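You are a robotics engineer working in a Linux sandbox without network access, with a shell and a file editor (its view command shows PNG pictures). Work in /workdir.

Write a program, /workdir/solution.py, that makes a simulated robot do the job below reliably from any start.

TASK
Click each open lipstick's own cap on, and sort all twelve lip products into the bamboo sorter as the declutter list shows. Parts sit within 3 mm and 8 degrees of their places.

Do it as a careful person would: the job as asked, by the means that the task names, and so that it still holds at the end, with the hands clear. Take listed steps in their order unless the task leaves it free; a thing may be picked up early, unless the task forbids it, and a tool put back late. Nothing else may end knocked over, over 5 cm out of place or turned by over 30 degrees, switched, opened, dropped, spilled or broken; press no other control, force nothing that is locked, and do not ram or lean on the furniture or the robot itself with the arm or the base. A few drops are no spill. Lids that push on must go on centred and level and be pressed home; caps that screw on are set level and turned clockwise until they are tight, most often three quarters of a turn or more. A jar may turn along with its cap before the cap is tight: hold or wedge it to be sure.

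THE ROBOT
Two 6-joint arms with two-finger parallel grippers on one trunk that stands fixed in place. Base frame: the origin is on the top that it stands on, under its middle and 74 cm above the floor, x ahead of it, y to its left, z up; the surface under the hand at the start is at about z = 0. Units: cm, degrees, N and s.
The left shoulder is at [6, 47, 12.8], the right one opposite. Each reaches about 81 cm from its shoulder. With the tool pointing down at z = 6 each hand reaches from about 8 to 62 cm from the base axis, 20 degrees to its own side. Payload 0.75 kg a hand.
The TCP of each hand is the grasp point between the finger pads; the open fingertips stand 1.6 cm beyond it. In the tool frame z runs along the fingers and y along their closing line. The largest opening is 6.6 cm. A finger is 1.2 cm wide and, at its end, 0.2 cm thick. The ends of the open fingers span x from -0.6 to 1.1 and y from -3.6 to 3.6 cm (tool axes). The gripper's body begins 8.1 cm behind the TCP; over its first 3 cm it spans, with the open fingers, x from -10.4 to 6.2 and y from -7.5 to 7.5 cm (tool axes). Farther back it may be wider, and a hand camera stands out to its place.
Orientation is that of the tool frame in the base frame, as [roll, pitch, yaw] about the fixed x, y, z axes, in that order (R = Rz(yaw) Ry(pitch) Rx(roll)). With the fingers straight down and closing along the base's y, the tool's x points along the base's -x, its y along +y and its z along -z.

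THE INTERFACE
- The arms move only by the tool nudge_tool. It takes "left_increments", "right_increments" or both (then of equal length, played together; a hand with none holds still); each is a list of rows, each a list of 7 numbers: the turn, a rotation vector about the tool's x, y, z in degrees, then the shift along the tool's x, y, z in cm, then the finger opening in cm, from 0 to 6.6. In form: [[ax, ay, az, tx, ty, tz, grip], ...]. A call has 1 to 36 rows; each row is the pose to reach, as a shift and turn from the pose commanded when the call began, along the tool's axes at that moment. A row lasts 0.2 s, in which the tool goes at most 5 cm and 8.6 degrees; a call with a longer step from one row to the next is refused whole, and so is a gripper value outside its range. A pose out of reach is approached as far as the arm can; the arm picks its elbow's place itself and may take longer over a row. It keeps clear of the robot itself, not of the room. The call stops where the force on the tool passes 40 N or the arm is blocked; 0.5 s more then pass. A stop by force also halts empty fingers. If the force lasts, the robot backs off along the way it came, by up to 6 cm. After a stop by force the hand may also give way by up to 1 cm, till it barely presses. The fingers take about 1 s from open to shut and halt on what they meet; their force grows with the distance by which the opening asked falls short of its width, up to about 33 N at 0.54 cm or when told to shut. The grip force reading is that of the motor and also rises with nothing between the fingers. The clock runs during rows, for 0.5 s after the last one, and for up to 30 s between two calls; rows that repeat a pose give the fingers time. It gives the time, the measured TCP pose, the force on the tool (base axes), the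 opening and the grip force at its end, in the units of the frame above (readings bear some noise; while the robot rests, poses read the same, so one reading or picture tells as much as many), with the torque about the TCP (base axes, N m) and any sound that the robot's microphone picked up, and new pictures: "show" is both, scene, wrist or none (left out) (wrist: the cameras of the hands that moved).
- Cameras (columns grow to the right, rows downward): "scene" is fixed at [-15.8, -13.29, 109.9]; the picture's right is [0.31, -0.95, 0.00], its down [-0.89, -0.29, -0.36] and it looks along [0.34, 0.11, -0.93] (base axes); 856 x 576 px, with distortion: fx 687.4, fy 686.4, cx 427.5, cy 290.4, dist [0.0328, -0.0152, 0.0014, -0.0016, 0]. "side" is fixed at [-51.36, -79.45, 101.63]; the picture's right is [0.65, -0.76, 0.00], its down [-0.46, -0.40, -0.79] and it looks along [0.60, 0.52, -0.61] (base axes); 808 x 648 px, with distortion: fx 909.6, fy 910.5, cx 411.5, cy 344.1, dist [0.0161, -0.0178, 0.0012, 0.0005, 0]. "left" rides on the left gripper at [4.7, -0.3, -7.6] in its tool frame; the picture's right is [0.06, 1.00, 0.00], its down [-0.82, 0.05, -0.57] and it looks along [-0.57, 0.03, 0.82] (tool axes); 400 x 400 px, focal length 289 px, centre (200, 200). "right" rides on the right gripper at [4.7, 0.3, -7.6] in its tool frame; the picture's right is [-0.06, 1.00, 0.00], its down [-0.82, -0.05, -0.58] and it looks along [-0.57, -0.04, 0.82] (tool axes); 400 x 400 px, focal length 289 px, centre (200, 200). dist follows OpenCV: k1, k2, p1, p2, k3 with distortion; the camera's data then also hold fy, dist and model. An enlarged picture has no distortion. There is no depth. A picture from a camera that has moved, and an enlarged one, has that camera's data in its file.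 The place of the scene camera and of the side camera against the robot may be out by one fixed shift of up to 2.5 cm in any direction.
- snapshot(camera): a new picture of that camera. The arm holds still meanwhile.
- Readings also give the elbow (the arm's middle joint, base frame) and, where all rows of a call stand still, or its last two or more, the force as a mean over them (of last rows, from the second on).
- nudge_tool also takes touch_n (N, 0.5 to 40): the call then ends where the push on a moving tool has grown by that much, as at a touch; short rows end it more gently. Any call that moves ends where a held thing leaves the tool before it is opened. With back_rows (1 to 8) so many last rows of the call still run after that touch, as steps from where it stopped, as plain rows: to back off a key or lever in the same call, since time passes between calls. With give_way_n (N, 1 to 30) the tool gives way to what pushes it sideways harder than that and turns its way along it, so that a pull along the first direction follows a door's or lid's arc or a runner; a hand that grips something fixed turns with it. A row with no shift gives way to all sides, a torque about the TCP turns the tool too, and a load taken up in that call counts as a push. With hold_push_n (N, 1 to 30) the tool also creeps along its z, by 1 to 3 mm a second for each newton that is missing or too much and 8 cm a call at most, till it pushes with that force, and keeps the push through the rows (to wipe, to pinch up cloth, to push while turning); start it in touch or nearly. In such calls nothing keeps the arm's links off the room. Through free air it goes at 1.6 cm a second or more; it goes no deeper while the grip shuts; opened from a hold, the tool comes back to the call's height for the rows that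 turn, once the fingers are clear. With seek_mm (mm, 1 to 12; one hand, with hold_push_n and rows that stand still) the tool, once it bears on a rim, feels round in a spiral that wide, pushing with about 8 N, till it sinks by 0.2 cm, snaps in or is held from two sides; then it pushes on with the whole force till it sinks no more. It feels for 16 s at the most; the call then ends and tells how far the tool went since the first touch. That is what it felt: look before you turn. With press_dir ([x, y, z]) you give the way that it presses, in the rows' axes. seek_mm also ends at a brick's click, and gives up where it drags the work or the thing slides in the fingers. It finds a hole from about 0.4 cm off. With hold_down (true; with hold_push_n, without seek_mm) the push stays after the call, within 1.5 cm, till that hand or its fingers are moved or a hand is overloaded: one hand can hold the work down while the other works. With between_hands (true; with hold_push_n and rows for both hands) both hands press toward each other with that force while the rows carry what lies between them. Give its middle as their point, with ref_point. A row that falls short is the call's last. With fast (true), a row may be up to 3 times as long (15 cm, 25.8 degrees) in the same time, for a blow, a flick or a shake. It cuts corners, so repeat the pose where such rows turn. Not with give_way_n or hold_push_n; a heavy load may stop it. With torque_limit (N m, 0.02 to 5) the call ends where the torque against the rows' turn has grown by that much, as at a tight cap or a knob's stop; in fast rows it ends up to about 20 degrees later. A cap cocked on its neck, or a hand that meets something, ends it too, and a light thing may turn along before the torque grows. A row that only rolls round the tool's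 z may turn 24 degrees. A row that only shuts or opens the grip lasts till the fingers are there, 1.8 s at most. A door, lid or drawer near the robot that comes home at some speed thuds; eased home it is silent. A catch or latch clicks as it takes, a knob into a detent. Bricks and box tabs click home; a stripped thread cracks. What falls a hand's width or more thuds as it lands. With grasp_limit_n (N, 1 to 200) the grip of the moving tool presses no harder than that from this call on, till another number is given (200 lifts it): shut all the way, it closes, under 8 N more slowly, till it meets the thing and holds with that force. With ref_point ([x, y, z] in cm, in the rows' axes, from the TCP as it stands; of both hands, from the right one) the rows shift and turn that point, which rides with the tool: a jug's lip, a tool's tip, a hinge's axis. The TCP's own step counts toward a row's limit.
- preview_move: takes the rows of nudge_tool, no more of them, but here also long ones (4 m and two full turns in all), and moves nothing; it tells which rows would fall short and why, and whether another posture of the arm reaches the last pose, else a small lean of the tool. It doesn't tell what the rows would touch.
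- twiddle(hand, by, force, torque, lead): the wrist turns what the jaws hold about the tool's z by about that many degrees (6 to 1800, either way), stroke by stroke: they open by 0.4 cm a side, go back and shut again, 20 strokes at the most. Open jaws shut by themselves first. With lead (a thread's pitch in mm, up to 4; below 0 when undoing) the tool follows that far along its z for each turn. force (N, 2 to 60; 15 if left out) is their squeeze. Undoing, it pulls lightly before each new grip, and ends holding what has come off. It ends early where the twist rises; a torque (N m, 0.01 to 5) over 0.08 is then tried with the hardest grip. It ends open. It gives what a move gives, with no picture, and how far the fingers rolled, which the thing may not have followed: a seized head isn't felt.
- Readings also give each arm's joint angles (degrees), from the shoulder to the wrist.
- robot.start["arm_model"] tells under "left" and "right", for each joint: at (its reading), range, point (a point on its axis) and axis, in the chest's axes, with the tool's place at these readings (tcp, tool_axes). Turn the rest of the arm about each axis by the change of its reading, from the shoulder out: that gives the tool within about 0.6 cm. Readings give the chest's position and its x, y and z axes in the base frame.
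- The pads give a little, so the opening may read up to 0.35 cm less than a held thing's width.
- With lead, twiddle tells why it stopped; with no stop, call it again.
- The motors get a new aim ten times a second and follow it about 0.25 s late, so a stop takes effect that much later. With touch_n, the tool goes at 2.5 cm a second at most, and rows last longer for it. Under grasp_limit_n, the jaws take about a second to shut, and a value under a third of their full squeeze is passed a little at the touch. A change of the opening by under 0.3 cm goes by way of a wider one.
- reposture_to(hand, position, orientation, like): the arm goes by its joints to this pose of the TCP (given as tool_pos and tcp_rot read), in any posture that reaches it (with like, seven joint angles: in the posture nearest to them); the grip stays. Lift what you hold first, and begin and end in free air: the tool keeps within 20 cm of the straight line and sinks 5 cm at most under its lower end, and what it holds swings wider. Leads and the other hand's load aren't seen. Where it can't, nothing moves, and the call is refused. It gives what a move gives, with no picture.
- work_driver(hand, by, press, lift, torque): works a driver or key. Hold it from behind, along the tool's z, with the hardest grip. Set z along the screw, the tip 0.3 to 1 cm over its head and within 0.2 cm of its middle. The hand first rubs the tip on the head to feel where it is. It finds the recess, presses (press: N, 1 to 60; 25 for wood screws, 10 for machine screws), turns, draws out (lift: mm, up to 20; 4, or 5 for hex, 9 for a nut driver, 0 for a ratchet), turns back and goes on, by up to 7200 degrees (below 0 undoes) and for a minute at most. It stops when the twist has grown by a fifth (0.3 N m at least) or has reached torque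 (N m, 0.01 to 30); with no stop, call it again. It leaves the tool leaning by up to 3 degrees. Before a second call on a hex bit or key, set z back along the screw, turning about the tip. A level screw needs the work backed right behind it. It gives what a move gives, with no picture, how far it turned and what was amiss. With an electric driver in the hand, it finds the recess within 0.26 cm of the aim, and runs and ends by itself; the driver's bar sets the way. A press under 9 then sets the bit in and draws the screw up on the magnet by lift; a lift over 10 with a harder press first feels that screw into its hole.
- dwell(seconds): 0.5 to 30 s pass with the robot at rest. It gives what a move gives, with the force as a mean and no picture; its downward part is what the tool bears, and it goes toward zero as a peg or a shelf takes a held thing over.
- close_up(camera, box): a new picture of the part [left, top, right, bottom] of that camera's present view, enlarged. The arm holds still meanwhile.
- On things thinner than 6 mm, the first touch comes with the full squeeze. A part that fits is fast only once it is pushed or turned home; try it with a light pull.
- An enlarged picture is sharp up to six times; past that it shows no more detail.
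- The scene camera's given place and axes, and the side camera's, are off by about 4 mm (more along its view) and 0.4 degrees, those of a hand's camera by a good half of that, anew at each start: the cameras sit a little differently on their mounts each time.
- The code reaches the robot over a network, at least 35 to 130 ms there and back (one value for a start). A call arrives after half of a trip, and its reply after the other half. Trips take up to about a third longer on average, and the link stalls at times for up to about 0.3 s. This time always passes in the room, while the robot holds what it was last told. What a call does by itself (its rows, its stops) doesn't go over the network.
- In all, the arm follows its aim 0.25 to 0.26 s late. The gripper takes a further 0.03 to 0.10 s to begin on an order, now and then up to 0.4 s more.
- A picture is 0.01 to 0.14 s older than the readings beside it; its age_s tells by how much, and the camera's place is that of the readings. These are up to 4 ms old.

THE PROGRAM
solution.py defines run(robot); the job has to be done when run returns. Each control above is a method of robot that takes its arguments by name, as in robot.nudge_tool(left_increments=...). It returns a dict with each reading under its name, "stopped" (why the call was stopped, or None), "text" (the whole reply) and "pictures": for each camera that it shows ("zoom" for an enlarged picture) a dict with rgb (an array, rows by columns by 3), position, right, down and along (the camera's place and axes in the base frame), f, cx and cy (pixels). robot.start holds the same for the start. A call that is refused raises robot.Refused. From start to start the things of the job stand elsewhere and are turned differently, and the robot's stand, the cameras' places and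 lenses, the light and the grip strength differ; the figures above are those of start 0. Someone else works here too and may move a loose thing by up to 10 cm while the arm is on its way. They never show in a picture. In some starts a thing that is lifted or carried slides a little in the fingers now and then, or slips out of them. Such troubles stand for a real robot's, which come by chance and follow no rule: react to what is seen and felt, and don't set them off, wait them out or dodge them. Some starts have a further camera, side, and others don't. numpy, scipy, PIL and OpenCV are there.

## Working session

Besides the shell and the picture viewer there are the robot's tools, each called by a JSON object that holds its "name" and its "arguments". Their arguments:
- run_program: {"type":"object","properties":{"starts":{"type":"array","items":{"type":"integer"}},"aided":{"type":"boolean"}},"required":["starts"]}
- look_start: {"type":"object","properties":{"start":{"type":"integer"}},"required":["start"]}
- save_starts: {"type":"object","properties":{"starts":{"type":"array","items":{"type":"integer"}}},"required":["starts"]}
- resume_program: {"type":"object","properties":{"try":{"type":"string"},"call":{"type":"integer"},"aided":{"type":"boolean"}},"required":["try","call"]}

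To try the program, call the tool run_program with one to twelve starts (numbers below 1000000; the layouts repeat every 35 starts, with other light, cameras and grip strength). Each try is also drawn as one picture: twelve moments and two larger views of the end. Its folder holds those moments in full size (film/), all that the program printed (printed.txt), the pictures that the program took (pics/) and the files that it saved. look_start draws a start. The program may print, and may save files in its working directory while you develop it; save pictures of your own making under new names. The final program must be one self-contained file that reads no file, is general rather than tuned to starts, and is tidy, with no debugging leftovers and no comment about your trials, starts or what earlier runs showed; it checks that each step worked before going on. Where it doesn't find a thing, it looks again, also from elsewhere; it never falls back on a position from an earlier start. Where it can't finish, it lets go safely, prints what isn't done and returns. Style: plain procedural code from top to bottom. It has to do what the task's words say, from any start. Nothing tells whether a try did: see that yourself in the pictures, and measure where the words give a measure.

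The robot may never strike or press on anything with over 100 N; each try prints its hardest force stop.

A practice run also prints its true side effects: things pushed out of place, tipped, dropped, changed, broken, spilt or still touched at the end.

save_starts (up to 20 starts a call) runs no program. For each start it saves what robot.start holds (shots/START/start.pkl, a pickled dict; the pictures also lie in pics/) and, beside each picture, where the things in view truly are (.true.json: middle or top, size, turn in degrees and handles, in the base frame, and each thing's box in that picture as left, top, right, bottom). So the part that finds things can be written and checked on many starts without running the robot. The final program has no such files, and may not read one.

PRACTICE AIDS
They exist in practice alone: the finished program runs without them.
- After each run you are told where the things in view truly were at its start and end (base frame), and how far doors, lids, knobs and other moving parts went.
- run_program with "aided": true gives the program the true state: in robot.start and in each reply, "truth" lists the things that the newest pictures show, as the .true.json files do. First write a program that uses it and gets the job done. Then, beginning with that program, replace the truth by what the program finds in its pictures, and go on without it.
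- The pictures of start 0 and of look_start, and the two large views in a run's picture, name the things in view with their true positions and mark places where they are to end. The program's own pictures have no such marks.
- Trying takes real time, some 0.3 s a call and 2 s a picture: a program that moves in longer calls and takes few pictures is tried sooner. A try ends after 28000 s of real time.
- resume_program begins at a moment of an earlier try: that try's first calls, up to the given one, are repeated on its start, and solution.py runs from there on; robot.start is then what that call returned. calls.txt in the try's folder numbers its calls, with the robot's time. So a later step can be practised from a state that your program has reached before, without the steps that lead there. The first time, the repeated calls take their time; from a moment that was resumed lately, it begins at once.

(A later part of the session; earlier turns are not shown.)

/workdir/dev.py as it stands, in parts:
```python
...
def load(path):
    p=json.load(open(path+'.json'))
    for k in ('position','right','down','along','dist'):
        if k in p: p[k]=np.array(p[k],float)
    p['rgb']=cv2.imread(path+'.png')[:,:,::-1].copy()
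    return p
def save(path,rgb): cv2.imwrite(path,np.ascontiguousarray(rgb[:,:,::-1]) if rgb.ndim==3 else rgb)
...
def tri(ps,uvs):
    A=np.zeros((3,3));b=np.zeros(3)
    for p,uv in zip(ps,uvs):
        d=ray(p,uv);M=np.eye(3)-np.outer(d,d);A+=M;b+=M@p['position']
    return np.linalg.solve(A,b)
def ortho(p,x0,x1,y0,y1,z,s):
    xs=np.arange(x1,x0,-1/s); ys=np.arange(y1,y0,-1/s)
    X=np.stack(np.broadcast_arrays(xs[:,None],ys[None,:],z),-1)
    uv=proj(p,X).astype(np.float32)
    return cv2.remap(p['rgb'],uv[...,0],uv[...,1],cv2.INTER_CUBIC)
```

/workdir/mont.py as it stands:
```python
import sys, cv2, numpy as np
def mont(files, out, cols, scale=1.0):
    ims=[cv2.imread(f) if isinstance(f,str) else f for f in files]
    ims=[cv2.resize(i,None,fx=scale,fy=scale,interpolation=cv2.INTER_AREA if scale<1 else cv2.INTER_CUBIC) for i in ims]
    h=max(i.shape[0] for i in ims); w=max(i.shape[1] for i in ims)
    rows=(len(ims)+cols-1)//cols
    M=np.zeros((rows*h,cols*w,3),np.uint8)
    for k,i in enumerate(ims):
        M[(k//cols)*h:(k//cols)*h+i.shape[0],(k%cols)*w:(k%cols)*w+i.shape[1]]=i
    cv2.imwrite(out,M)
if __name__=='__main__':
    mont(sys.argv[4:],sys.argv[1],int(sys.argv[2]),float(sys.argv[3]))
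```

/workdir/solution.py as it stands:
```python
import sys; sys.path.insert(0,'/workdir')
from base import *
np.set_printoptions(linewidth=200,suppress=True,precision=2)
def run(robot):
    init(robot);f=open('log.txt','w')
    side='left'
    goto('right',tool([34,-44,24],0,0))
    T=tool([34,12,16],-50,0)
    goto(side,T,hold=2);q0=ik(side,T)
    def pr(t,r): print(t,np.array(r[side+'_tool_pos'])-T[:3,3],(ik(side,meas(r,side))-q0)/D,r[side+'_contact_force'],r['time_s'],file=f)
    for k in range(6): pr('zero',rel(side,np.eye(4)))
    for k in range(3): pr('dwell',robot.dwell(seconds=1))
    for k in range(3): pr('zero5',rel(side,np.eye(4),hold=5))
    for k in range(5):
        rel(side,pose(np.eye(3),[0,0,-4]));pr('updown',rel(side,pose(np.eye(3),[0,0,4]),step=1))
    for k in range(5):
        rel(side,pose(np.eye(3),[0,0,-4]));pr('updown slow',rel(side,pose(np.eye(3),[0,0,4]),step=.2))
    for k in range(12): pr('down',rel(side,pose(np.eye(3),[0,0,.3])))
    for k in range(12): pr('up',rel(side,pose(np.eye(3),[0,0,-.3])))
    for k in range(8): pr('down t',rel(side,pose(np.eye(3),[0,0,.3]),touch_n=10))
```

View /workdir/v/a.png

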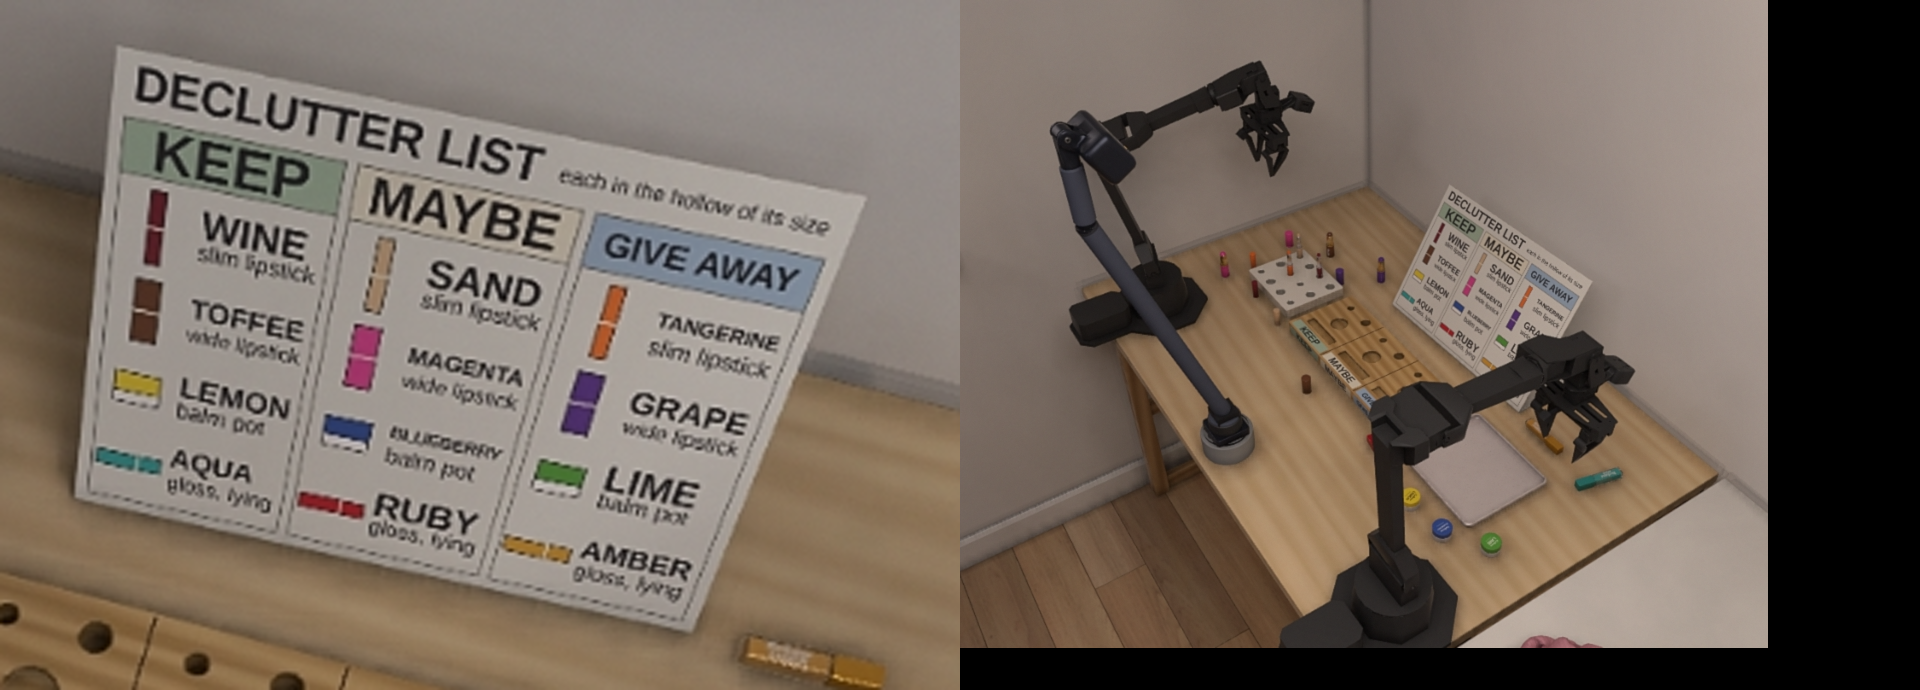

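```bash
cd /workdir; cat >> dev.py <<'E'
def ray(p,uv):
    x=(uv[0]-p['cx'])/p['f'];y=(uv[1]-p['cy'])/p.get('fy',p['f'])
    if 'dist' in p:
        x,y=cv2.undistortPoints(np.array([[[x,y]]],float),np.eye(3),np.array(p['dist'],float))[0,0]
    d=p['along']+p['right']*x+p['down']*y
    return d/np.linalg.norm(d)
def onz(p,uv,z): d=ray(p,uv); return p['position']+d*(z-p['position'][2])/d[2]
E
python3 -c "
from dev import *
np.set_printoptions(precision=2,suppress=True)
a=load('shots/2/pics/000_scene');c=load('shots/2/pics/000_side')
P=[tri([a,c],[u,v]) for u,v in [((409,15),(490,185)),((658.7,65.3),(631,281)),((394.7,165.3),(433,303)),((600.7,210.3),(561,410))]]
print(np.array(P), np.linalg.norm(P[0]-P[1]),np.linalg.norm(P[2]-P[3]),np.linalg.norm(P[0]-P[2]),np.linalg.norm(P[1]-P[3]))
print(onz(a,(226,17),0),onz(a,(778,160),0),onz(a,(68,372),0))
H=cv2.getPerspectiveTransform(np.float32([(409,15),(658.7,65.3),(394.7,165.3),(600.7,210.3)]),np.float32([(0,0),(39*25,0),(0,28*25),(39*25,28*25)]))
B=cv2.warpPerspective(a['rgb'],H,(39*25,28*25),flags=cv2.INTER_CUBIC)
save('v/b.png',B)
z=load('runs/003_start0/pics/001_zoom')
save('v/c.png',ortho(z,21,39,20,42,2.4,40))
from mont import mont
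mont(['v/b.png','v/c.png'],'v/a.png',2)
"

```

```text
[[ 63.59  17.73  25.55]
 [ 64.72 -24.52  26.58]
 [ 48.63  17.16  -0.63]
 [ 50.33 -25.37   0.25]] 42.27980477055936 42.573246654516765 30.15817848334583 30.012773413898604
[72.36 62.27  0.  ] [ 71.   -57.67  -0.  ] [-8.1  62.66 -0.  ]
```

View /workdir/v/a.png

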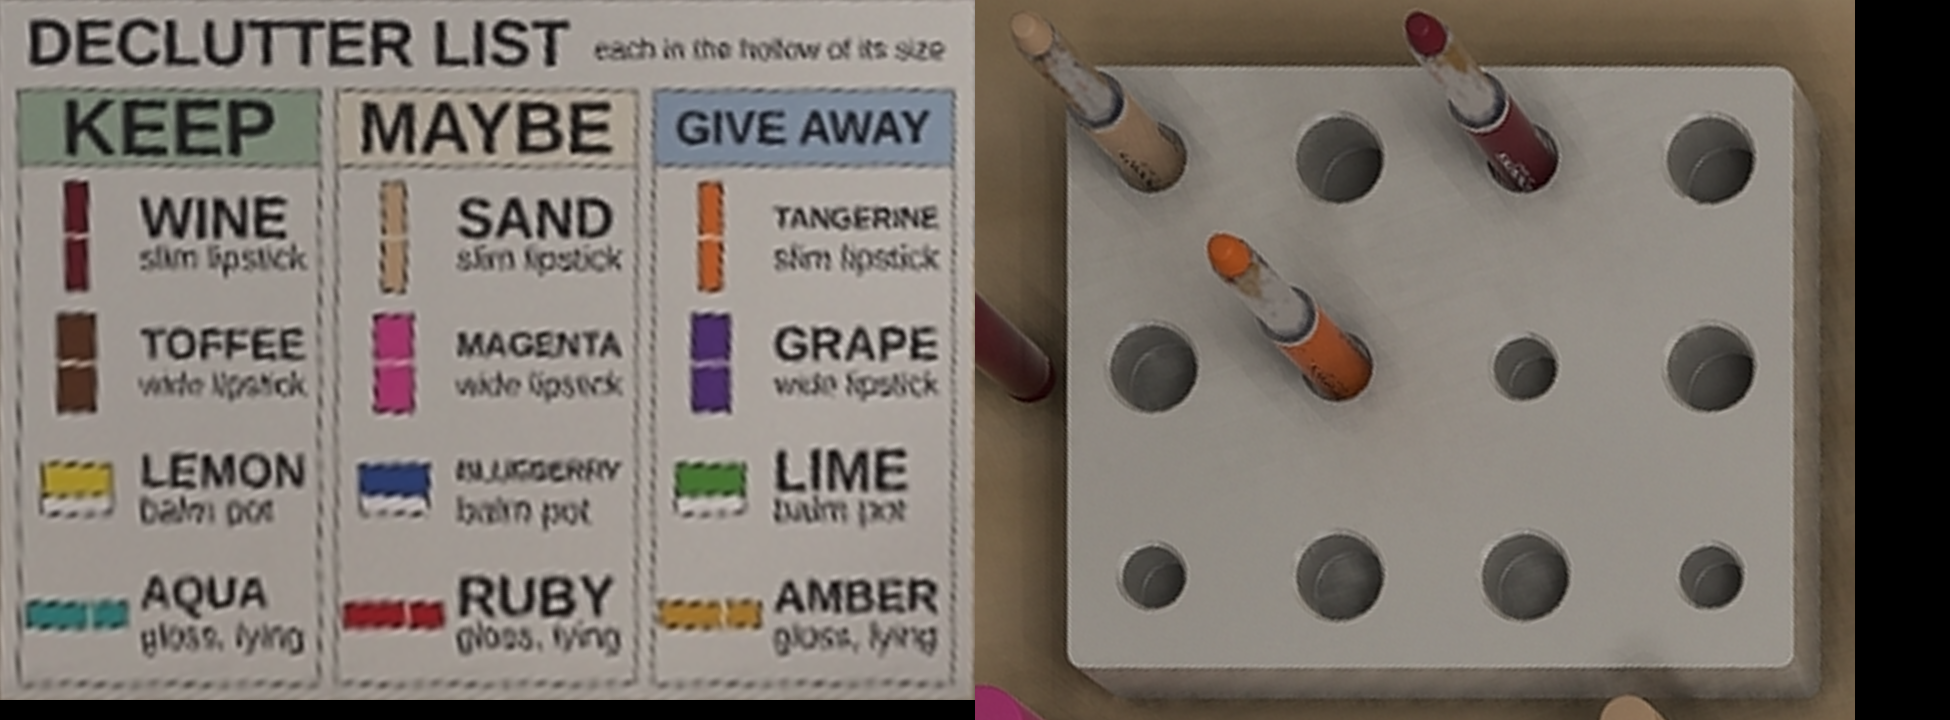

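```bash
mkdir -p /workdir/src; cd /workdir
cat > src/10_geometry.py <<'E'
import itertools

import cv2
import numpy as np
from scipy.optimize import least_squares
from scipy.spatial.transform import Rotation

# ---------------------------------------------------------------------------
# Geometry and kinematics
# ---------------------------------------------------------------------------

DEG = np.pi / 180
UP = np.array([0.0, 0.0, 1.0])
SIDES = ('left', 'right')
SHOULDER = {'left': np.array([6.0, 47.0, 12.8]), 'right': np.array([6.0, -47.0, 12.8])}
UPPER_ARM, UPPER_ARM_BEND, FOREARM, HAND = np.hypot(6, 30), np.arctan2(6, 30), 30.0, 20.0
FLANGE = np.array([[0, 0, 1], [0, 1, 0], [-1, 0, 0.0]])
OPEN = 6.6
inv = np.linalg.inv
norm = np.linalg.norm

W = {}  # all that is known of the robot and the table during a run


def rx(a):
    return np.array([[1, 0, 0], [0, np.cos(a), -np.sin(a)], [0, np.sin(a), np.cos(a)]])


def ry(a):
    return np.array([[np.cos(a), 0, np.sin(a)], [0, 1, 0], [-np.sin(a), 0, np.cos(a)]])


def rz(a):
    return np.array([[np.cos(a), -np.sin(a), 0], [np.sin(a), np.cos(a), 0], [0, 0, 1]])


def unit(v):
    return v / (norm(v, axis=-1, keepdims=True) + 1e-12)


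def wrap(degrees):
    return (degrees + 180) % 360 - 180


def azimuth(v):
    return np.arctan2(v[1], v[0]) / DEG


def pose(turn, place):
    T = np.eye(4)
    T[:3, :3], T[:3, 3] = turn, place
    return T


def flat(x, y, yaw, z=0.0):
    return pose(rz(yaw * DEG), [x, y, z])


def twist(x):
    """Pose from a rotation vector in degrees and a shift."""
    return pose(cv2.Rodrigues(np.asarray(x[:3], float) * DEG)[0], x[3:6])


def untwist(T):
    return np.r_[Rotation.from_matrix(T[:3, :3]).as_rotvec(degrees=True), T[:3, 3]]


def shifted(T, shift):
    return pose(T[:3, :3], T[:3, 3] + shift)


def carry(T, points):
    return np.asarray(points) @ T[:3, :3].T + T[:3, 3]


def tool_pose(place, heading, tilt):
    """Fingers down, leaning by tilt toward the heading; the hand camera looks that way too."""
    return pose(rz(heading * DEG) @ ry(-tilt * DEG) @ np.diag([-1.0, 1, -1]), place)


def arm_points(side, q):
    """Elbow, wrist and the forearm's axes."""
    upper = rz(q[0]) @ ry(q[1])
    elbow = SHOULDER[side] + upper @ [6, 0, 30]
    fore = upper @ ry(q[2] - np.pi / 2)
    return elbow, elbow + FOREARM * fore[:, 0], fore


def forward(side, q):
    _, wrist, fore = arm_points(side, q)
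    turn = fore @ rx(q[3]) @ ry(q[4]) @ rx(q[5])
    return pose(turn @ FLANGE, wrist + HAND * turn[:, 0])


def inverse(side, T):
    """Joint angles, elbow up and wrist unflipped; a stretched arm if T is too far away."""
    turn = T[:3, :3] @ FLANGE.T
    wrist = T[:3, 3] - HAND * turn[:, 0] - SHOULDER[side]
    waist, radius, span = np.arctan2(wrist[1], wrist[0]), np.hypot(*wrist[:2]), norm(wrist)
    cosine = (span ** 2 + UPPER_ARM ** 2 - FOREARM ** 2) / (2 * span * UPPER_ARM)
    upper = np.arctan2(wrist[2], radius) + np.arccos(min(cosine, 1))
    fore = np.arctan2(wrist[2] - UPPER_ARM * np.sin(upper), radius - UPPER_ARM * np.cos(upper))
    shoulder = np.pi / 2 - upper - UPPER_ARM_BEND
    M = (rz(waist) @ ry(-fore)).T @ turn
    return np.array([waist, shoulder, np.pi / 2 - shoulder - fore, np.arctan2(M[1, 0], -M[2, 0]),
                     np.arccos(np.clip(M[0, 0], -1, 1)), np.arctan2(M[0, 1], M[0, 2])])


def gravity_load(q):
    """The weight's moment about each joint, in units of about its largest value."""
    elbow = (ry(q[1]) @ [6, 0, 30])[0]
    fore = ry(q[1] + q[2] - np.pi / 2)
    rolled = fore @ rx(q[3])
    hand = (rolled @ ry(q[4]))[:, 0]
    moment = np.cross(hand, -UP)
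    outer = 1.35 * FOREARM * fore[0, 0] + 8 * hand[0]
    return np.array([0, (2.1 * elbow + outer) / 70, outer / 40, moment @ fore[:, 0], moment @ rolled[:, 1], 0])


def joint_error(q, calibration):
    """True joint angles less the ones read: zero offsets and bending under weight."""
    return (calibration[:6] + calibration[6:12] * gravity_load(q)) * DEG


def true_pose(side, read, calibration=None):
    q = inverse(side, read)
    calibration = W['calibration'][side] if calibration is None else calibration
    return forward(side, q + joint_error(q, calibration)) @ inv(forward(side, q)) @ read


def joints_for(side, T):
    """The joint readings at which the tool truly is at T."""
    q = inverse(side, T)
    return q - joint_error(q, W['calibration'][side])
E
cat > src/30_vision.py <<'E'


# ---------------------------------------------------------------------------
# Pictures and the fitting of outlines to them
# ---------------------------------------------------------------------------

def given_pose(picture):
    axes = np.c_[picture['right'], picture['down'], picture['along']]
    return pose(Rotation.from_matrix(axes).as_matrix(), picture['position'])


def make_view(rgb, camera_pose, f, cx, cy):
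    """A pinhole picture. 'log' is its logarithm, in which shade is only an offset."""
    return {'rgb': rgb, 'log': np.log(rgb.astype(np.float32) + 6), 'pose': camera_pose, 'f': f,
            'centre': np.array([cx - 0.5, cy - 0.5]), 'hidden': np.zeros(rgb.shape[:2], bool)}


def project(view, points):
    local = (points - view['pose'][:3, 3]) @ view['pose'][:3, :3]
    return view['f'] * local[..., :2] / np.maximum(local[..., 2:], 0.1) + view['centre']


def sight_line(view, pixel):
    xy = (np.asarray(pixel) - view['centre']) / view['f']
    return np.concatenate([xy, np.ones_like(xy[..., :1])], -1) @ view['pose'][:3, :3].T


def at_height(view, pixel, z):
    line = sight_line(view, pixel)
    return view['pose'][:3, 3] + line * (z - view['pose'][2, 3]) / line[..., 2:]


def pixels_per_cm(view, point):
    return view['f'] / max((point - view['pose'][:3, 3]) @ view['pose'][:3, 2], 1.0)


def sample(image, pixels):
    """Bilinear lookup, zero outside of the image; the last axis holds the channels."""
    count = pixels.size // 2
    padded = np.zeros((count // 1024 + 1, 1024, 2), np.float32)
    padded.reshape(-1, 2)[:count] = pixels.reshape(-1, 2)
    values = cv2.remap(image, padded, None, cv2.INTER_LINEAR)
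    return values.reshape(padded.size // 2, -1)[:count].reshape(*pixels.shape[:-1], -1)


def in_sight(view, pixels):
    height, width = view['hidden'].shape
    column = np.clip(pixels[..., 0], 0, width - 1).astype(int)
    row = np.clip(pixels[..., 1], 0, height - 1).astype(int)
    return ((pixels > 2) & (pixels < [width - 3, height - 3])).all(-1) & ~view['hidden'][row, column]


def gradients(view):
    if 'gradients' not in view:
        smooth = cv2.GaussianBlur(view['log'], (0, 0), 0.9)
        view['gradients'] = [cv2.Sobel(smooth, cv2.CV_32F, dx, 1 - dx, scale=1 / 8) for dx in (1, 0)]
    return view['gradients']


def edge_field(view, blur):
    """Edge directions as doubled angles, with a strength that saturates, spread over blur pixels."""
    gx, gy = gradients(view)
    field = np.dstack([(gx * gx - gy * gy).sum(2), (2 * gx * gy).sum(2)])
    field /= norm(field, axis=2, keepdims=True) + 0.035 ** 2
    field[view['hidden']] = 0
    return cv2.GaussianBlur(field, (0, 0), blur) * max(1.0, 0.7 * blur)


def drawn(view, outline):
    """Pixels and unit normals of an outline, given as rows of a point and its tangent."""
    pixels = project(view, outline[..., :3])
    along = unit(project(view, outline[..., :3] + 0.01 * outline[..., 3:6]) - pixels)
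    return pixels, np.stack([along[..., 1], -along[..., 0]], -1)


def edge_support(field, pixels, normals):
    seen = sample(field, pixels)
    nx, ny = normals[..., 0], normals[..., 1]
    return seen[..., 0] * (nx * nx - ny * ny) + seen[..., 1] * 2 * nx * ny


def fit_edges(view, draw, spread, reaches):
    """Moves the outline draw(x) onto the nearest edges, from x = 0 with a prior of that spread.

    Returns x, the share of the visible outline that lies on an edge, the number of visible
    points and the information matrix of x.
    """
    gx, gy = gradients(view)
    x, prior = np.zeros(len(spread)), np.diag(1 / np.asarray(spread, float) ** 2)
    for reach in reaches:
        pixels, normals = draw(x)
        seen = in_sight(view, pixels)
        if seen.sum() < 8:
            return x, 0.0, 0, prior
        pixels, normals = pixels[seen], normals[seen]
        slope = np.stack([((draw(x + 1e-3 * step)[0][seen] - pixels) * normals).sum(1) * 1e3
                          for step in np.eye(len(x))], 1)
        steps = np.linspace(-reach, reach, 33)
        probes = pixels[:, None] + steps[:, None] * normals[:, None]
        dx, dy, nx, ny = sample(gx, probes), sample(gy, probes), normals[:, None, :1], normals[:, None, 1:]
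        across = norm(dx * nx + dy * ny, axis=2) - 0.7 * norm(dx * ny - dy * nx, axis=2)
        across *= in_sight(view, probes)
        peaks = np.zeros_like(across)
        peaks[:, 1:-1] = across[:, 1:-1] * (across[:, 1:-1] >= np.maximum(across[:, :-2], across[:, 2:]))
        best = (np.sqrt(np.maximum(peaks, 0)) * np.exp(-(steps / reach) ** 2)).argmax(1)
        offset, strength = steps[best], np.clip(peaks[np.arange(len(best)), best] / 0.04, 0, 1)
        change = np.zeros(len(x))
        for scale in (1.0, 0.5, 0.3, 0.25, 0.25):
            weight = strength / (1 + ((offset - slope @ change) / (scale * reach)) ** 2)
            information = slope.T @ (weight[:, None] * slope) + prior
            change = np.linalg.solve(information, slope.T @ (weight * offset) - prior @ x)
        x = x + change
    on_edge = (np.abs(offset - slope @ change) < 0.5 * reaches[-1]) & (strength > 0.3)
    return x, on_edge.mean(), len(offset), information


def circle(centre, radius, count):
    angle = np.linspace(0, 2 * np.pi, count, endpoint=False)
    c, s, zero = np.cos(angle), np.sin(angle), np.zeros(count)
    return np.c_[centre + radius * np.c_[c, s, zero], -s, c, zero]


def segment(a, b, step):
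    a, b = np.asarray(a, float), np.asarray(b, float)
    count = max(2, int(norm(b - a) / step))
    return np.c_[a + np.outer((np.arange(count) + 0.5) / count, b - a), np.tile(unit(b - a), (count, 1))]


def rectangle(centre, half_x, half_y, step):
    corners = np.asarray(centre) + np.array([[1, -1, 0], [1, 1, 0], [-1, 1, 0], [-1, -1, 0]]) * [half_x, half_y, 0]
    return np.vstack([segment(corners[i - 1], corners[i], step) for i in range(4)])


def placed(T, outline):
    return np.c_[carry(T, outline[:, :3]), outline[:, 3:6] @ T[:3, :3].T]
E
cat > src/40_fixtures.py <<'E'


# ---------------------------------------------------------------------------
# The sorter, the rack, the tray and the list
# ---------------------------------------------------------------------------

SORTER_TOP, RACK_TOP, TRAY_RIM = 3.0, 2.4, 1.4
SECTIONS = (12.8, 0.0, -12.8)  # KEEP, MAYBE and GIVE AWAY along the sorter's y
HOLLOWS = {'slim': (5.6, 3.0), 'wide': (5.6, -3.0), 'pot': (0.7, 0.0), 'gloss': (-3.8, 0.0)}
MOUTH = {'slim': 0.82, 'wide': 1.12, 'pot': 1.97}
RACK_HOLES = [((u, v), 'slim' if size == 's' else 'wide')
              for u, row in ((5.2, 'swsw'), (0, 'wssw'), (-5.2, 'swws'))
              for v, size in zip((6.9, 2.3, -2.3, -6.9), row)]
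SHEET = pose(ry(-60 * DEG), [0, 0, 0])  # x up the sheet, y to its left, from the middle of its foot
COLUMNS = (13.7, 0.0, -13.7)
ICONS = {'slim': (18.6, 0.8, 0.3), 'wide': (13.3, 0.6, 0.5), 'pot': (9.4, 0.4, 1.0), 'gloss': (3.65, 0.3, 0.6)}


def sorter_outline(step):
    parts = [rectangle([0, 0, SORTER_TOP], 8.2, 19.5, 2 * step)]
    for middle in SECTIONS:
        for kind, radius in MOUTH.items():
            u, v = HOLLOWS[kind]
            parts.append(circle([u, middle + v, SORTER_TOP], radius, int(10 * radius / step)))
        parts.append(rectangle([HOLLOWS['gloss'][0], middle, SORTER_TOP], 1.0, 4.8, step))
        parts.append(rectangle([-6.68, middle, SORTER_TOP], 1.09, 5.92, step))
    for v in (6.5, 6.3, -6.3, -6.5):
        parts.append(segment([8, v, SORTER_TOP], [-8, v, SORTER_TOP], step))
    return np.vstack(parts)


def rack_outline(step):
    holes = [circle([u, v, RACK_TOP], MOUTH[kind], int(10 * MOUTH[kind] / step)) for (u, v), kind in RACK_HOLES]
    return np.vstack(holes + [rectangle([0, 0, RACK_TOP], 7.5, 9.0, step)])


def tray_outline(step):
    return rectangle([0, 0, TRAY_RIM], 8.9, 9.9, step / 2)


def list_outline(step):
    parts = [rectangle([14.85, 0, 0], 14.85, 21, step)]
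    for middle in COLUMNS:
        parts += [rectangle([13.3, middle, 0], 12.6, 6.5, step),
                  segment([22.7, middle - 6.5, 0], [22.7, middle + 6.5, 0], step),
                  rectangle([19.7, middle + 4.05, 0], 2.35, 0.55, step / 2),
                  rectangle([14.3, middle + 4.05, 0], 2.1, 0.87, step / 2),
                  rectangle([9.4, middle + 4.05, 0], 0.72, 1.55, step / 2),
                  rectangle([3.65, middle + 4.05, 0], 0.6, 2.2, step / 2)]
    return placed(SHEET, np.vstack(parts))


FIXTURES = {  # outline, and the stretch of x, y and yaw in which to search
    'sorter': (sorter_outline, (18, 48), (-14, 18), (-30, 30)),
    'rack': (rack_outline, (20, 50), (20, 52), (-180, 180)),
    'tray': (tray_outline, (18, 52), (-46, -14), (-90, 90)),
    'list': (list_outline, (34, 62), (-18, 16), (-24, 24)),
}


def search_fixture(view, name):
    """The fixture's pose on the table, and the share of its outline that the picture bears out."""
    outline, xs, ys, yaws = FIXTURES[name]
    grid = np.stack(np.meshgrid(np.arange(*xs, 0.5), np.arange(*ys, 0.5), 0), -1).reshape(-1, 1, 3).astype(np.float32)
    middle = grid.mean((0, 1))
    scale = pixels_per_cm(view, middle)
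    field, coarse, found = edge_field(view, 0.25 * scale), outline(1.6), []
    for yaw in np.arange(*yaws, 3.0 if name == 'rack' else 2.0):
        turned = placed(flat(0, 0, yaw), coarse)
        normals = drawn(view, placed(pose(np.eye(3), middle), turned))[1].astype(np.float32)
        scores = edge_support(field, project(view, grid + turned[:, :3].astype(np.float32)), normals).mean(1)
        found.append((scores.max(), *grid[scores.argmax(), 0, :2], yaw))
    fits = [fit_fixture(view, name, flat(*start[1:]), 0.6 * scale) for start in sorted(found)[-4:]]
    return max(fits, key=lambda fit: fit[1])


def fit_fixture(view, name, start, reach):
    outline = FIXTURES[name][0](0.5)

    def moved(x):
        return start @ flat(*x)

    x, share, count, _ = fit_edges(view, lambda x: drawn(view, placed(moved(x), outline)), [2, 2, 5],
                                   np.geomspace(max(reach, 2.5), 2.5, 5))
    return moved(x), share * min(1, count / (0.5 * len(outline)))


def fit_camera(view, outline, spread, reach):
    """The camera's pose from a known outline, with the share on edges, count and information."""
    def draw(x):
        return drawn(dict(view, pose=view['pose'] @ twist(x)), outline)

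    x, share, count, information = fit_edges(view, draw, spread, np.geomspace(reach, 2, 6))
    return view['pose'] @ twist(x), share, count, information
E
cat > build.sh <<'E'
#!/bin/bash
cd /workdir; cat src/[0-9]*.py > lib.py
E
chmod +x build.sh; ./build.sh
cat > t_fix.py <<'E'
from lib import *
import lib, pickle, sys, time
from mont import mont
def start_view(s,cam='scene'):
    p=pickle.load(open(f'shots/{s}/start.pkl','rb'))['pictures'][cam]
    K=np.array([[p['f'],0,p['cx']-.5],[0,p['fy'],p['cy']-.5],[0,0,1]]);K2=K.copy();K2[1,1]=p['f']
    rgb=cv2.undistort(p['rgb'],K,np.array(p['dist'],float),None,K2)
    return make_view(rgb,given_pose(p),p['f'],p['cx'],p['cy'])
def dots(im,px,col=(0,255,255),k=1):
    for u in px.reshape(-1,2):
        if np.abs(u).max()<9000: cv2.circle(im,(int((u[0]+.5)*k*16),int((u[1]+.5)*k*16)),14,col,-1,cv2.LINE_AA,4)
if __name__=='__main__':
  ims=[]
  for s in map(int,sys.argv[1:]):
    v=start_view(s);t=time.time();im=v['rgb'].copy();out=f'{s}: '
    for n in FIXTURES:
        T,sh=search_fixture(v,n)
        if n=='sorter':
            C,sh,cnt,H=fit_camera(v,placed(T,sorter_outline(.5)),[.3,.3,.3,3,3,3],4);out+=f'dz {C[2,3]-v["pose"][2,3]:.1f} ';v['pose']=C
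        out+=f'{n} {T[0,3]:.1f} {T[1,3]:.1f} {azimuth(T[:,0]):.0f} [{sh:.2f}] '
        dots(im,project(v,placed(T,FIXTURES[n][0](1.))[:,:3]))
    print(out,f'{time.time()-t:.0f}s',flush=True);ims.append(im[:,:,::-1])
  mont(ims[:4],'v/a.png',2)
E
python3 t_fix.py 2 7 22 30 0 1 3 4 5 6 8 9 10 11 12 13 14 > v/o1.txt & python3 - <<'E'
import subprocess
src=open('/workdir/t_fix.py').read().replace("v/a.png","v/b.png");open('/workdir/t_fix2.py','w').write(src)
print(subprocess.run('python3 t_fix2.py '+' '.join(str(i) for i in range(15,35) if i not in(22,30)),shell=True,capture_output=True,text=True,cwd='/workdir').stdout)
E
wait; cat v/o1.txt
```

```text
15: dz 0.1 sorter 29.5 -4.0 0 [0.61] rack 30.5 28.4 0 [0.67] tray 31.0 -37.5 0 [0.99] list 46.2 -3.0 3 [0.81]  30s
16: dz -0.8 sorter 36.1 3.3 0 [0.75] rack 37.0 35.8 0 [0.99] tray 37.4 -30.5 3 [0.58] list 53.3 6.0 1 [0.83]  32s
17: dz -0.5 sorter 33.5 1.0 0 [0.88] rack 34.4 33.4 0 [0.98] tray 34.8 -32.7 0 [0.85] list 50.7 2.6 -2 [0.83]  32s
18: dz -0.3 sorter 33.7 6.3 -0 [0.84] rack 34.9 38.0 -1 [0.93] tray 36.0 -26.1 -0 [0.99] list 50.5 10.4 -3 [0.87]  28s
19: dz -0.3 sorter 33.7 2.0 -0 [0.71] rack 34.9 34.5 -0 [0.80] tray 35.1 -31.6 1 [0.56] list 50.0 -5.2 -6 [0.85]  33s
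20: dz 0.3 sorter 28.4 -0.6 0 [0.66] rack 30.6 32.1 3 [0.99] tray 30.5 -35.8 1 [0.69] list 44.8 -0.7 -1 [0.71]  28s
21: dz -0.5 sorter 28.6 3.4 -0 [0.91] rack 28.7 35.4 2 [0.91] tray 29.8 -30.1 -0 [0.91] list 45.5 6.1 2 [0.81]  33s
23: dz -0.5 sorter 34.6 -2.3 0 [0.51] rack 35.5 30.3 0 [0.96] tray 35.8 -36.2 -3 [0.67] list 52.4 -3.6 2 [0.82]  28s
24: dz -0.2 sorter 33.8 -2.1 0 [0.64] rack 33.8 29.4 -9 [0.99] tray 35.4 -36.1 -2 [0.68] list 51.0 -1.7 4 [0.76]  28s
25: dz -0.5 sorter 33.5 3.0 -0 [0.65] rack 34.6 35.3 -0 [0.98] tray 34.8 -30.3 -0 [0.98] list 49.0 -3.4 0 [0.84]  26s
26: dz 0.0 sorter 30.1 7.2 -0 [0.87] rack 31.1 39.7 -0 [0.97] tray 31.6 -26.6 2 [0.97] list 48.4 7.8 -1 [0.87]  28s
27: dz -0.2 sorter 23.5 4.4 -0 [0.89] rack 23.8 37.1 1 [0.99] tray 24.4 -28.9 -0 [0.87] list 39.4 -6.9 7 [0.86]  27s
28: dz -0.2 sorter 34.2 2.3 0 [0.80] rack 35.1 34.8 0 [0.94] tray 35.3 -31.1 -2 [0.69] list 50.7 -1.7 1 [0.79]  22s
29: dz 0.3 sorter 35.8 4.4 1 [0.70] rack 37.7 36.2 8 [0.98] tray 37.6 -30.2 1 [0.54] list 51.8 4.1 -1 [0.76]  22s
31: dz 0.2 sorter 32.9 -2.9 0 [0.75] rack 33.9 29.6 -0 [0.96] tray 34.0 -36.1 1 [0.70] list 50.7 -2.2 1 [0.75]  21s
32: dz 0.2 sorter 34.0 2.4 0 [0.86] rack 33.0 34.6 -11 [0.95] tray 35.6 -31.0 1 [0.96] list 50.3 1.3 -1 [0.82]  21s
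33: dz -0.8 sorter 34.9 -0.1 -0 [0.62] rack 35.9 32.5 0 [0.96] tray 36.5 -32.3 -1 [0.97] list 49.3 -1.5 -4 [0.79]  21s
34: dz -0.1 sorter 33.9 -0.9 -0 [0.71] rack 35.1 31.4 -0 [0.79] tray 36.3 -33.8 4 [0.62] list 50.4 -3.2 -2 [0.82]  17s

2: dz -0.4 sorter 32.3 2.3 0 [0.85] rack 33.3 34.8 0 [0.98] tray 33.8 -31.2 0 [0.95] list 49.6 -4.2 3 [0.85]  30s
7: dz -0.6 sorter 33.3 0.5 -0 [0.77] rack 34.6 33.0 -0 [0.98] tray 34.6 -33.0 -0 [0.95] list 44.8 1.0 -2 [0.80]  30s
22: dz -0.5 sorter 34.0 4.4 -1 [0.77] rack 34.5 35.9 1 [0.98] tray 37.7 -27.8 1 [0.96] list 50.8 4.6 1 [0.83]  28s
30: dz -0.8 sorter 35.3 -1.3 0 [0.56] rack 36.3 31.3 90 [0.80] tray 36.8 -34.9 1 [0.89] list 52.6 0.4 2 [0.83]  28s
0: dz -0.4 sorter 28.8 -2.2 0 [0.88] rack 29.8 30.4 -0 [0.98] tray 30.7 -33.6 0 [0.88] list 45.2 -1.1 1 [0.84]  31s
1: dz 0.7 sorter 32.0 3.0 0 [0.71] rack 32.9 35.4 0 [0.99] tray 33.6 -30.7 0 [0.47] list 48.8 3.2 1 [0.80]  28s
3: dz 0.1 sorter 33.2 4.6 0 [0.88] rack 34.1 37.2 0 [0.98] tray 34.5 -29.6 -0 [0.83] list 44.5 5.0 2 [0.83]  32s
4: dz 0.7 sorter 35.5 4.0 -0 [0.79] rack 36.5 36.5 0 [0.99] tray 36.9 -29.4 0 [0.99] list 51.4 11.6 -2 [0.80]  29s
5: dz 0.3 sorter 34.7 0.9 0 [0.84] rack 35.7 33.4 0 [0.97] tray 36.0 -33.2 -0 [0.77] list 51.5 -0.1 -0 [0.80]  28s
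6: dz -0.5 sorter 34.5 -0.1 0 [0.69] rack 36.3 31.4 -5 [0.96] tray 36.7 -32.9 -1 [0.80] list 52.2 -2.4 0 [0.81]  27s
8: dz -0.6 sorter 32.9 3.4 -0 [0.68] rack 34.0 35.9 -0 [0.98] tray 33.7 -30.6 -2 [0.63] list 48.8 3.2 -3 [0.75]  27s
9: dz -0.6 sorter 34.3 1.6 0 [0.91] rack 35.1 34.0 0 [0.93] tray 35.3 -31.9 1 [0.78] list 50.1 -3.5 1 [0.89]  27s
10: dz -0.4 sorter 30.7 -3.5 0 [0.68] rack 31.1 28.9 -1 [0.99] tray 32.3 -37.1 0 [0.67] list 47.4 -4.6 3 [0.78]  20s
11: dz -0.1 sorter 34.0 0.5 -0 [0.85] rack 36.6 32.4 -3 [0.97] tray 35.2 -33.7 -1 [0.97] list 50.2 7.3 -5 [0.79]  20s
12: dz 0.0 sorter 27.8 -1.1 0 [0.60] rack 28.7 31.4 0 [0.96] tray 29.6 -34.5 0 [0.64] list 42.7 -2.3 -1 [0.79]  20s
13: dz -0.1 sorter 29.8 -0.7 0 [0.58] rack 30.7 31.8 0 [0.94] tray 31.9 -34.0 -3 [0.67] list 45.5 -5.6 -1 [0.75]  18s
14: dz -0.3 sorter 35.0 2.1 -0 [0.85] rack 36.1 34.5 -0 [0.98] tray 36.9 -29.9 0 [0.97] list 51.0 0.5 0 [0.85]  22s
```

```bash
cd /workdir; cat > src/20_motion.py <<'E'


# ---------------------------------------------------------------------------
# Moving
# ---------------------------------------------------------------------------

def call(name, **arguments):
    """Calls the robot and keeps the readings of its reply."""
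    return remember(getattr(W['robot'], name)(**arguments))


def remember(reply):
    for side in SIDES:
        if side + '_tool_pos' in reply:
            turn = Rotation.from_euler('xyz', reply[side + '_tcp_rot'], degrees=True).as_matrix()
            W['read'][side] = pose(turn, reply[side + '_tool_pos'])
            W['width'][side] = reply[side + '_gripper_width']
    return reply


def tool(side):
    return true_pose(side, W['read'][side])


def joints(side):
    return inverse(side, W['read'][side])


def lag(q, direction):
    """How far the joints rest from their command after moving in these directions: sag and friction."""
    load = gravity_load(q)
    sag = np.array([0, 0.72 * load[1], 0.05, 0.5 * load[3], 0.5 * load[4], 0])
    friction = np.array([0.17, 0.1 + 0.6 * abs(load[1]), 0.45, 0.2, 0.3, 0.3])
    return (sag - friction * direction) * DEG


def play(side, aims, step=3.0, hold=0, **options):
    """Commands the tool through these poses. Returns the last reply; a stop ends the path."""
    path, last = [], W['aim'][side]
    for aim in aims:
        change = untwist(inv(last) @ aim)
        count = int(np.ceil(max(norm(change[:3]) / 7, norm(change[3:]) / step, 1e-6)))
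        path += [last @ twist(change * (i + 1) / count) for i in range(count)]
        last = aim
    path += [last] * hold
    for first in range(0, len(path), 36):
        part = path[first:first + 36]
        rows = [[*untwist(inv(W['aim'][side]) @ T).tolist(), W['opening'][side]] for T in part]
        reply = call('nudge_tool', **{side + '_increments': rows}, **options)
        W['aim'][side] = part[-1]
        if reply['stopped']:
            W['aim'][side] = W['read'][side]
            break
    return reply


def joint_path(side, start, end):
    change = np.abs(end - start) / DEG
    count = int(np.ceil(max((change / [3, 3, 4, 6, 6, 6.5]).max(), 1e-6)))
    return [start + (end - start) * (i + 1) / count for i in range(count)]


def swing(side, *stations):
    """Goes by the joints through the given true tool poses."""
    path = [joints(side)]
    for T in stations:
        path += joint_path(side, path[-1], joints_for(side, T))
    path = np.array(path)
    offset = inverse(side, W['aim'][side]) - path[0]
    final = -lag(path[-1], np.tanh((path[-1] - path[-2]) / (0.1 * DEG)))
    blend = np.minimum(1, np.arange(1, len(path)) / min(4, len(path) - 1))[:, None]
    aims = path[1:] + offset * (1 - blend) + final * blend
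    return play(side, [forward(side, q) for q in aims], step=4.5, hold=1)


def set_opening(side, opening, **options):
    W['opening'][side] = opening
    return play(side, [W['aim'][side]], hold=1, **options)


def anchor(side):
    """Makes the commanded pose known again, by ordering the arm to where it is."""
    read = W['read'][side]
    angles = Rotation.from_matrix(read[:3, :3]).as_euler('xyz', degrees=True)
    call('reposture_to', hand=side, position=read[:3, 3].tolist(), orientation=angles.tolist())
    W['aim'][side] = read
E
cat > src/50_calibration.py <<'E'


# ---------------------------------------------------------------------------
# Cameras and their calibration
# ---------------------------------------------------------------------------

CALIBRATION_SPREAD = np.array([1.5, 1.5, 1.5, 2.5, 2.5, 1.5,  # joint offsets
                               0.01, 0.7, 0.7, 0.5, 0.7, 0.01,  # bending
                               0.25, 0.25, 0.25, 0.17, 0.17, 0.17])  # the camera on its mount


def camera_on_tool(side, calibration=None):
    return W['mount'][side] @ twist((W['calibration'][side] if calibration is None else calibration)[12:])


def hand_view(side, around=None, least=67):
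    """A picture from the hand's camera, enlarged to the given points if there are any."""
    if around is None:
        picture = call('snapshot', camera=side)['pictures'][side]
    else:
        pixels = project({'pose': tool(side) @ camera_on_tool(side), **W['lens'][side]}, np.asarray(around))
        size = np.clip(np.ptp(pixels, axis=0).max(), least, 400)
        corner = np.clip((pixels.min(0) + pixels.max(0) - size) / 2, 0, 400 - size)
        picture = call('close_up', camera=side, box=[int(v) for v in (*corner, *(corner + size))])['pictures']['zoom']
    W['read'][side] = given_pose(picture) @ inv(W['mount'][side])
    view = make_view(picture['rgb'], tool(side) @ camera_on_tool(side), picture['f'], picture['cx'], picture['cy'])
    view.update(side=side, read=W['read'][side], tool=tool(side), hidden=finger_mask(view['rgb']))
    return view


def finger_mask(rgb):
    dark = (cv2.GaussianBlur(rgb, (0, 0), 1).max(2) < 50).astype(np.uint8)
    count, labels, stats, _ = cv2.connectedComponentsWithStats(cv2.morphologyEx(dark, cv2.MORPH_OPEN, np.ones((5, 5))))
    large = np.isin(labels, [i for i in range(1, count) if stats[i, cv2.CC_STAT_AREA] > 5000])
    return cv2.dilate(large.astype(np.uint8), np.ones((9, 9))) > 0


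def room_view(camera, around=None, detail=18):
    """A picture from a fixed camera. Round given points it is pieced together at detail pixels per cm."""
    whole = W['robot'].start['pictures'][camera]
    size = np.array(whole['rgb'].shape[1::-1])
    camera_pose = W['room_pose'][camera]
    if around is None:
        picture = call('close_up', camera=camera, box=[0, 0, *size.tolist()])['pictures']['zoom']
        return make_view(picture['rgb'], camera_pose, picture['f'], picture['cx'], picture['cy'])
    lens = {'pose': camera_pose, 'f': whole['f'], 'centre': np.array([whole['cx'], whole['cy']])}
    pixels = np.clip(project(lens, np.asarray(around, float)), 0, size)
    low, high = pixels.min(0), pixels.max(0)
    zoom = np.clip(detail / pixels_per_cm(lens, np.mean(around, 0)), 1, 6)
    counts = np.maximum(1, np.ceil((high - low) * zoom / size - 0.15)).astype(int)
    cell = (high - low) / counts
    f, centre = whole['f'] * zoom, (lens['centre'] - low) * zoom
    rgb = np.zeros((*np.ceil((high - low) * zoom).astype(int)[::-1], 3), np.uint8)
    covered = np.zeros(rgb.shape[:2], bool)
    for index in itertools.product(*map(range, counts)):
        box = np.clip([low + cell * index - 5, low + cell * (np.array(index) + 1) + 5], 0, size)
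        picture = call('close_up', camera=camera, box=box.round().astype(int).ravel().tolist())['pictures']['zoom']
        k = f / picture['f']
        affine = np.c_[k * np.eye(2), centre - 0.5 - k * (np.array([picture['cx'], picture['cy']]) - 0.5)]
        inside = cv2.warpAffine(np.full(picture['rgb'].shape[:2], 255, np.uint8), affine, rgb.shape[1::-1]) == 255
        rgb[inside] = cv2.warpAffine(picture['rgb'], affine, rgb.shape[1::-1], flags=cv2.INTER_CUBIC,
                                     borderMode=cv2.BORDER_REPLICATE)[inside]
        covered |= inside
    view = make_view(rgb, camera_pose, f, *centre)
    view['hidden'] = ~covered
    return view


def find_hand_camera(view, outline, span):
    """Searches turns of the camera of up to span degrees for the outline, then fits its pose."""
    field, sparse = edge_field(view, 2.5), outline[::3]
    angles = np.arange(-span, span + 0.1, 0.7)
    turns = Rotation.from_rotvec([[a, b, 0] for a in angles for b in angles], degrees=True).as_matrix()
    found = []
    for roll, nearer in itertools.product(np.linspace(-span, span, 7) * 0.6, np.linspace(-span, span, 3) / 8):
        camera = view['pose'] @ twist([0, 0, roll, 0, 0, nearer])
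        pixels, normals = drawn(dict(view, pose=camera), sparse)
        near = (np.abs(pixels - 200) < 260).all(1)
        local = carry(inv(camera), sparse[near, :3]) @ turns
        pixels = view['f'] * local[..., :2] / local[..., 2:] + view['centre']
        scores = edge_support(field, pixels, normals[near]).sum(1)
        found.append((scores.max(), camera @ pose(turns[scores.argmax()], 0)))
    starts = sorted(found, key=lambda item: item[0])[-2:]
    gradients(view)
    fits = [fit_camera(dict(view, pose=start), outline, [5, 5, 5, 3, 3, 3], 7) for _, start in starts]
    return max(fits, key=lambda fit: fit[1] * fit[2])


def sight_fixture(view, name, span):
    """Adds what a hand's picture shows of a fixture to the calibration. Tells whether it was found."""
    camera, share, count, information = find_hand_camera(view, placed(W[name], FIXTURES[name][0](0.4)), span)
    if share < 0.55 or count < 120:
        return False
    noise = inv(information) + np.diag([0.15, 0.15, 0.1, 0.04, 0.04, 0.04]) ** 2
    W['sightings'].append((view['side'], view['read'], name, inv(W[name]) @ camera, np.linalg.cholesky(inv(noise)).T))
    calibrate()
    return True


def calibrate():
    """Fits both arms' errors, and the shift of the table as the fixed cameras saw it, to all sightings."""
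    def residuals(x):
        arms, shift, out = dict(zip(SIDES, x[:36].reshape(2, 18))), flat(*x[36:]), []
        for side, read, name, relative, weight in W['sightings']:
            camera = true_pose(side, read, arms[side]) @ camera_on_tool(side, arms[side])
            out.append(weight @ untwist(inv(shift @ W[name] @ relative) @ camera))
        total = W['table_shift'] + x[36:]
        return np.concatenate(out + [arms[side] / CALIBRATION_SPREAD for side in SIDES] + [total / [1.2, 1.2, 0.3]])

    start = np.r_[W['calibration']['left'], W['calibration']['right'], 0, 0, 0]
    x = least_squares(residuals, start, loss='soft_l1', f_scale=2.5, max_nfev=6).x
    W['calibration'] = dict(zip(SIDES, x[:36].reshape(2, 18)))
    W['table_shift'] = W['table_shift'] + x[36:]
    shift = flat(*x[36:])
    for name in FIXTURES:
        W[name] = shift @ W[name]
    for camera in W['room_pose']:
        W['room_pose'][camera] = shift @ W['room_pose'][camera]
    for thing in W['things'].values():
        if thing['pose'] is not None:
            thing['pose'] = shift @ thing['pose']
E
cat > exp.py <<'E'
from lib import *
import pickle, time
np.set_printoptions(linewidth=200,suppress=True,precision=2)
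LOG=open('log.txt','w')
def log(*a): print(*a,file=LOG,flush=True)
def begin(robot):
    W.update(robot=robot,read={},width={},opening=dict.fromkeys(SIDES,OPEN),calibration={s:np.zeros(18) for s in SIDES},sightings=[],things={},table_shift=np.zeros(3))
    remember(robot.start);P=robot.start['pictures']
    W['aim']=dict(W['read'])
    W['mount']={s:inv(W['read'][s])@given_pose(P[s]) for s in SIDES}
    W['lens']={s:{'f':P[s]['f'],'centre':np.array([P[s]['cx'],P[s]['cy']])} for s in SIDES}
    W['room_pose']={c:given_pose(P[c]) for c in ('scene','side') if c in P}
def polar(side,az,r,z,head=0,tilt=0): return tool_pose(SHOULDER[side]*[1,1,0]+[r*np.cos(az*DEG),r*np.sin(az*DEG),z],az+head,tilt)
def setup(robot):
    begin(robot)
    for s in SIDES: anchor(s)
    swing('right',polar('right',-15,30,24));swing('left',polar('left',0,24,24))
    v=room_view('scene')
    W['sorter']=search_fixture(v,'sorter')[0]
    z=room_view('scene',carry(W['sorter'],[[-10,-22,3],[10,22,3],[-10,22,3],[10,-22,3]]))
    W['sorter']=fit_fixture(z,'sorter',W['sorter'],6)[0]
    C,sh,n,H=fit_camera(z,placed(W['sorter'],sorter_outline(.3)),[.05,.05,.05,3,3,3],5)
    log('scene',sh,n,C[:3,3]-z['pose'][:3,3]);W['room_pose']['scene']=v['pose']=C
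    for n in ('rack','tray','list'): W[n]=search_fixture(v,n)[0]
    for side,sg in (('left',1),('right',-1)):
        for k,(u,vv,zz,h,t) in enumerate([(-1,14,17,-80,5),(-5,11,14,-35,0),(3,10,14,-125,-5),(-1,17,12,-85,25),(-8,13,20,-10,0),(-2,6,14,-75,15)]):
            T=tool_pose(carry(W['sorter'],[u,sg*vv,zz]),sg*h,t)
            swing(side,T);t0=time.time();vw=hand_view(side);ok=sight_fixture(vw,'sorter',11 if k==0 else 4)
            log(side,ok,untwist(inv(T)@tool(side)),W['calibration'][side][:6],W['sorter'][:2,3],f'{time.time()-t0:.1f}')
        if side=='left':
            for h,d in ((10,(-4,0)),(-70,(-1,4))):
                swing(side,tool_pose(W['rack'][:3,3]+[*d,17],h,0));ok=sight_fixture(hand_view(side),'rack',4)
                log(side,ok,W['calibration'][side][:6],W['sorter'][:2,3],W['rack'][:2,3])
        swing(side,polar(side,0,26,22))
    log(W['calibration'])
    pickle.dump({k:v for k,v in W.items() if k!='robot'},open('W.pkl','wb'))
def keep(v,name): pickle.dump({k:x for k,x in v.items() if k not in('log','gradients')},open(name+'.pkl','wb'))
E
./build.sh; cat > solution.py <<'E'
import sys; sys.path.insert(0,'/workdir')
from exp import *
def run(robot):
    setup(robot)
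E
```

```text
(no output)
```

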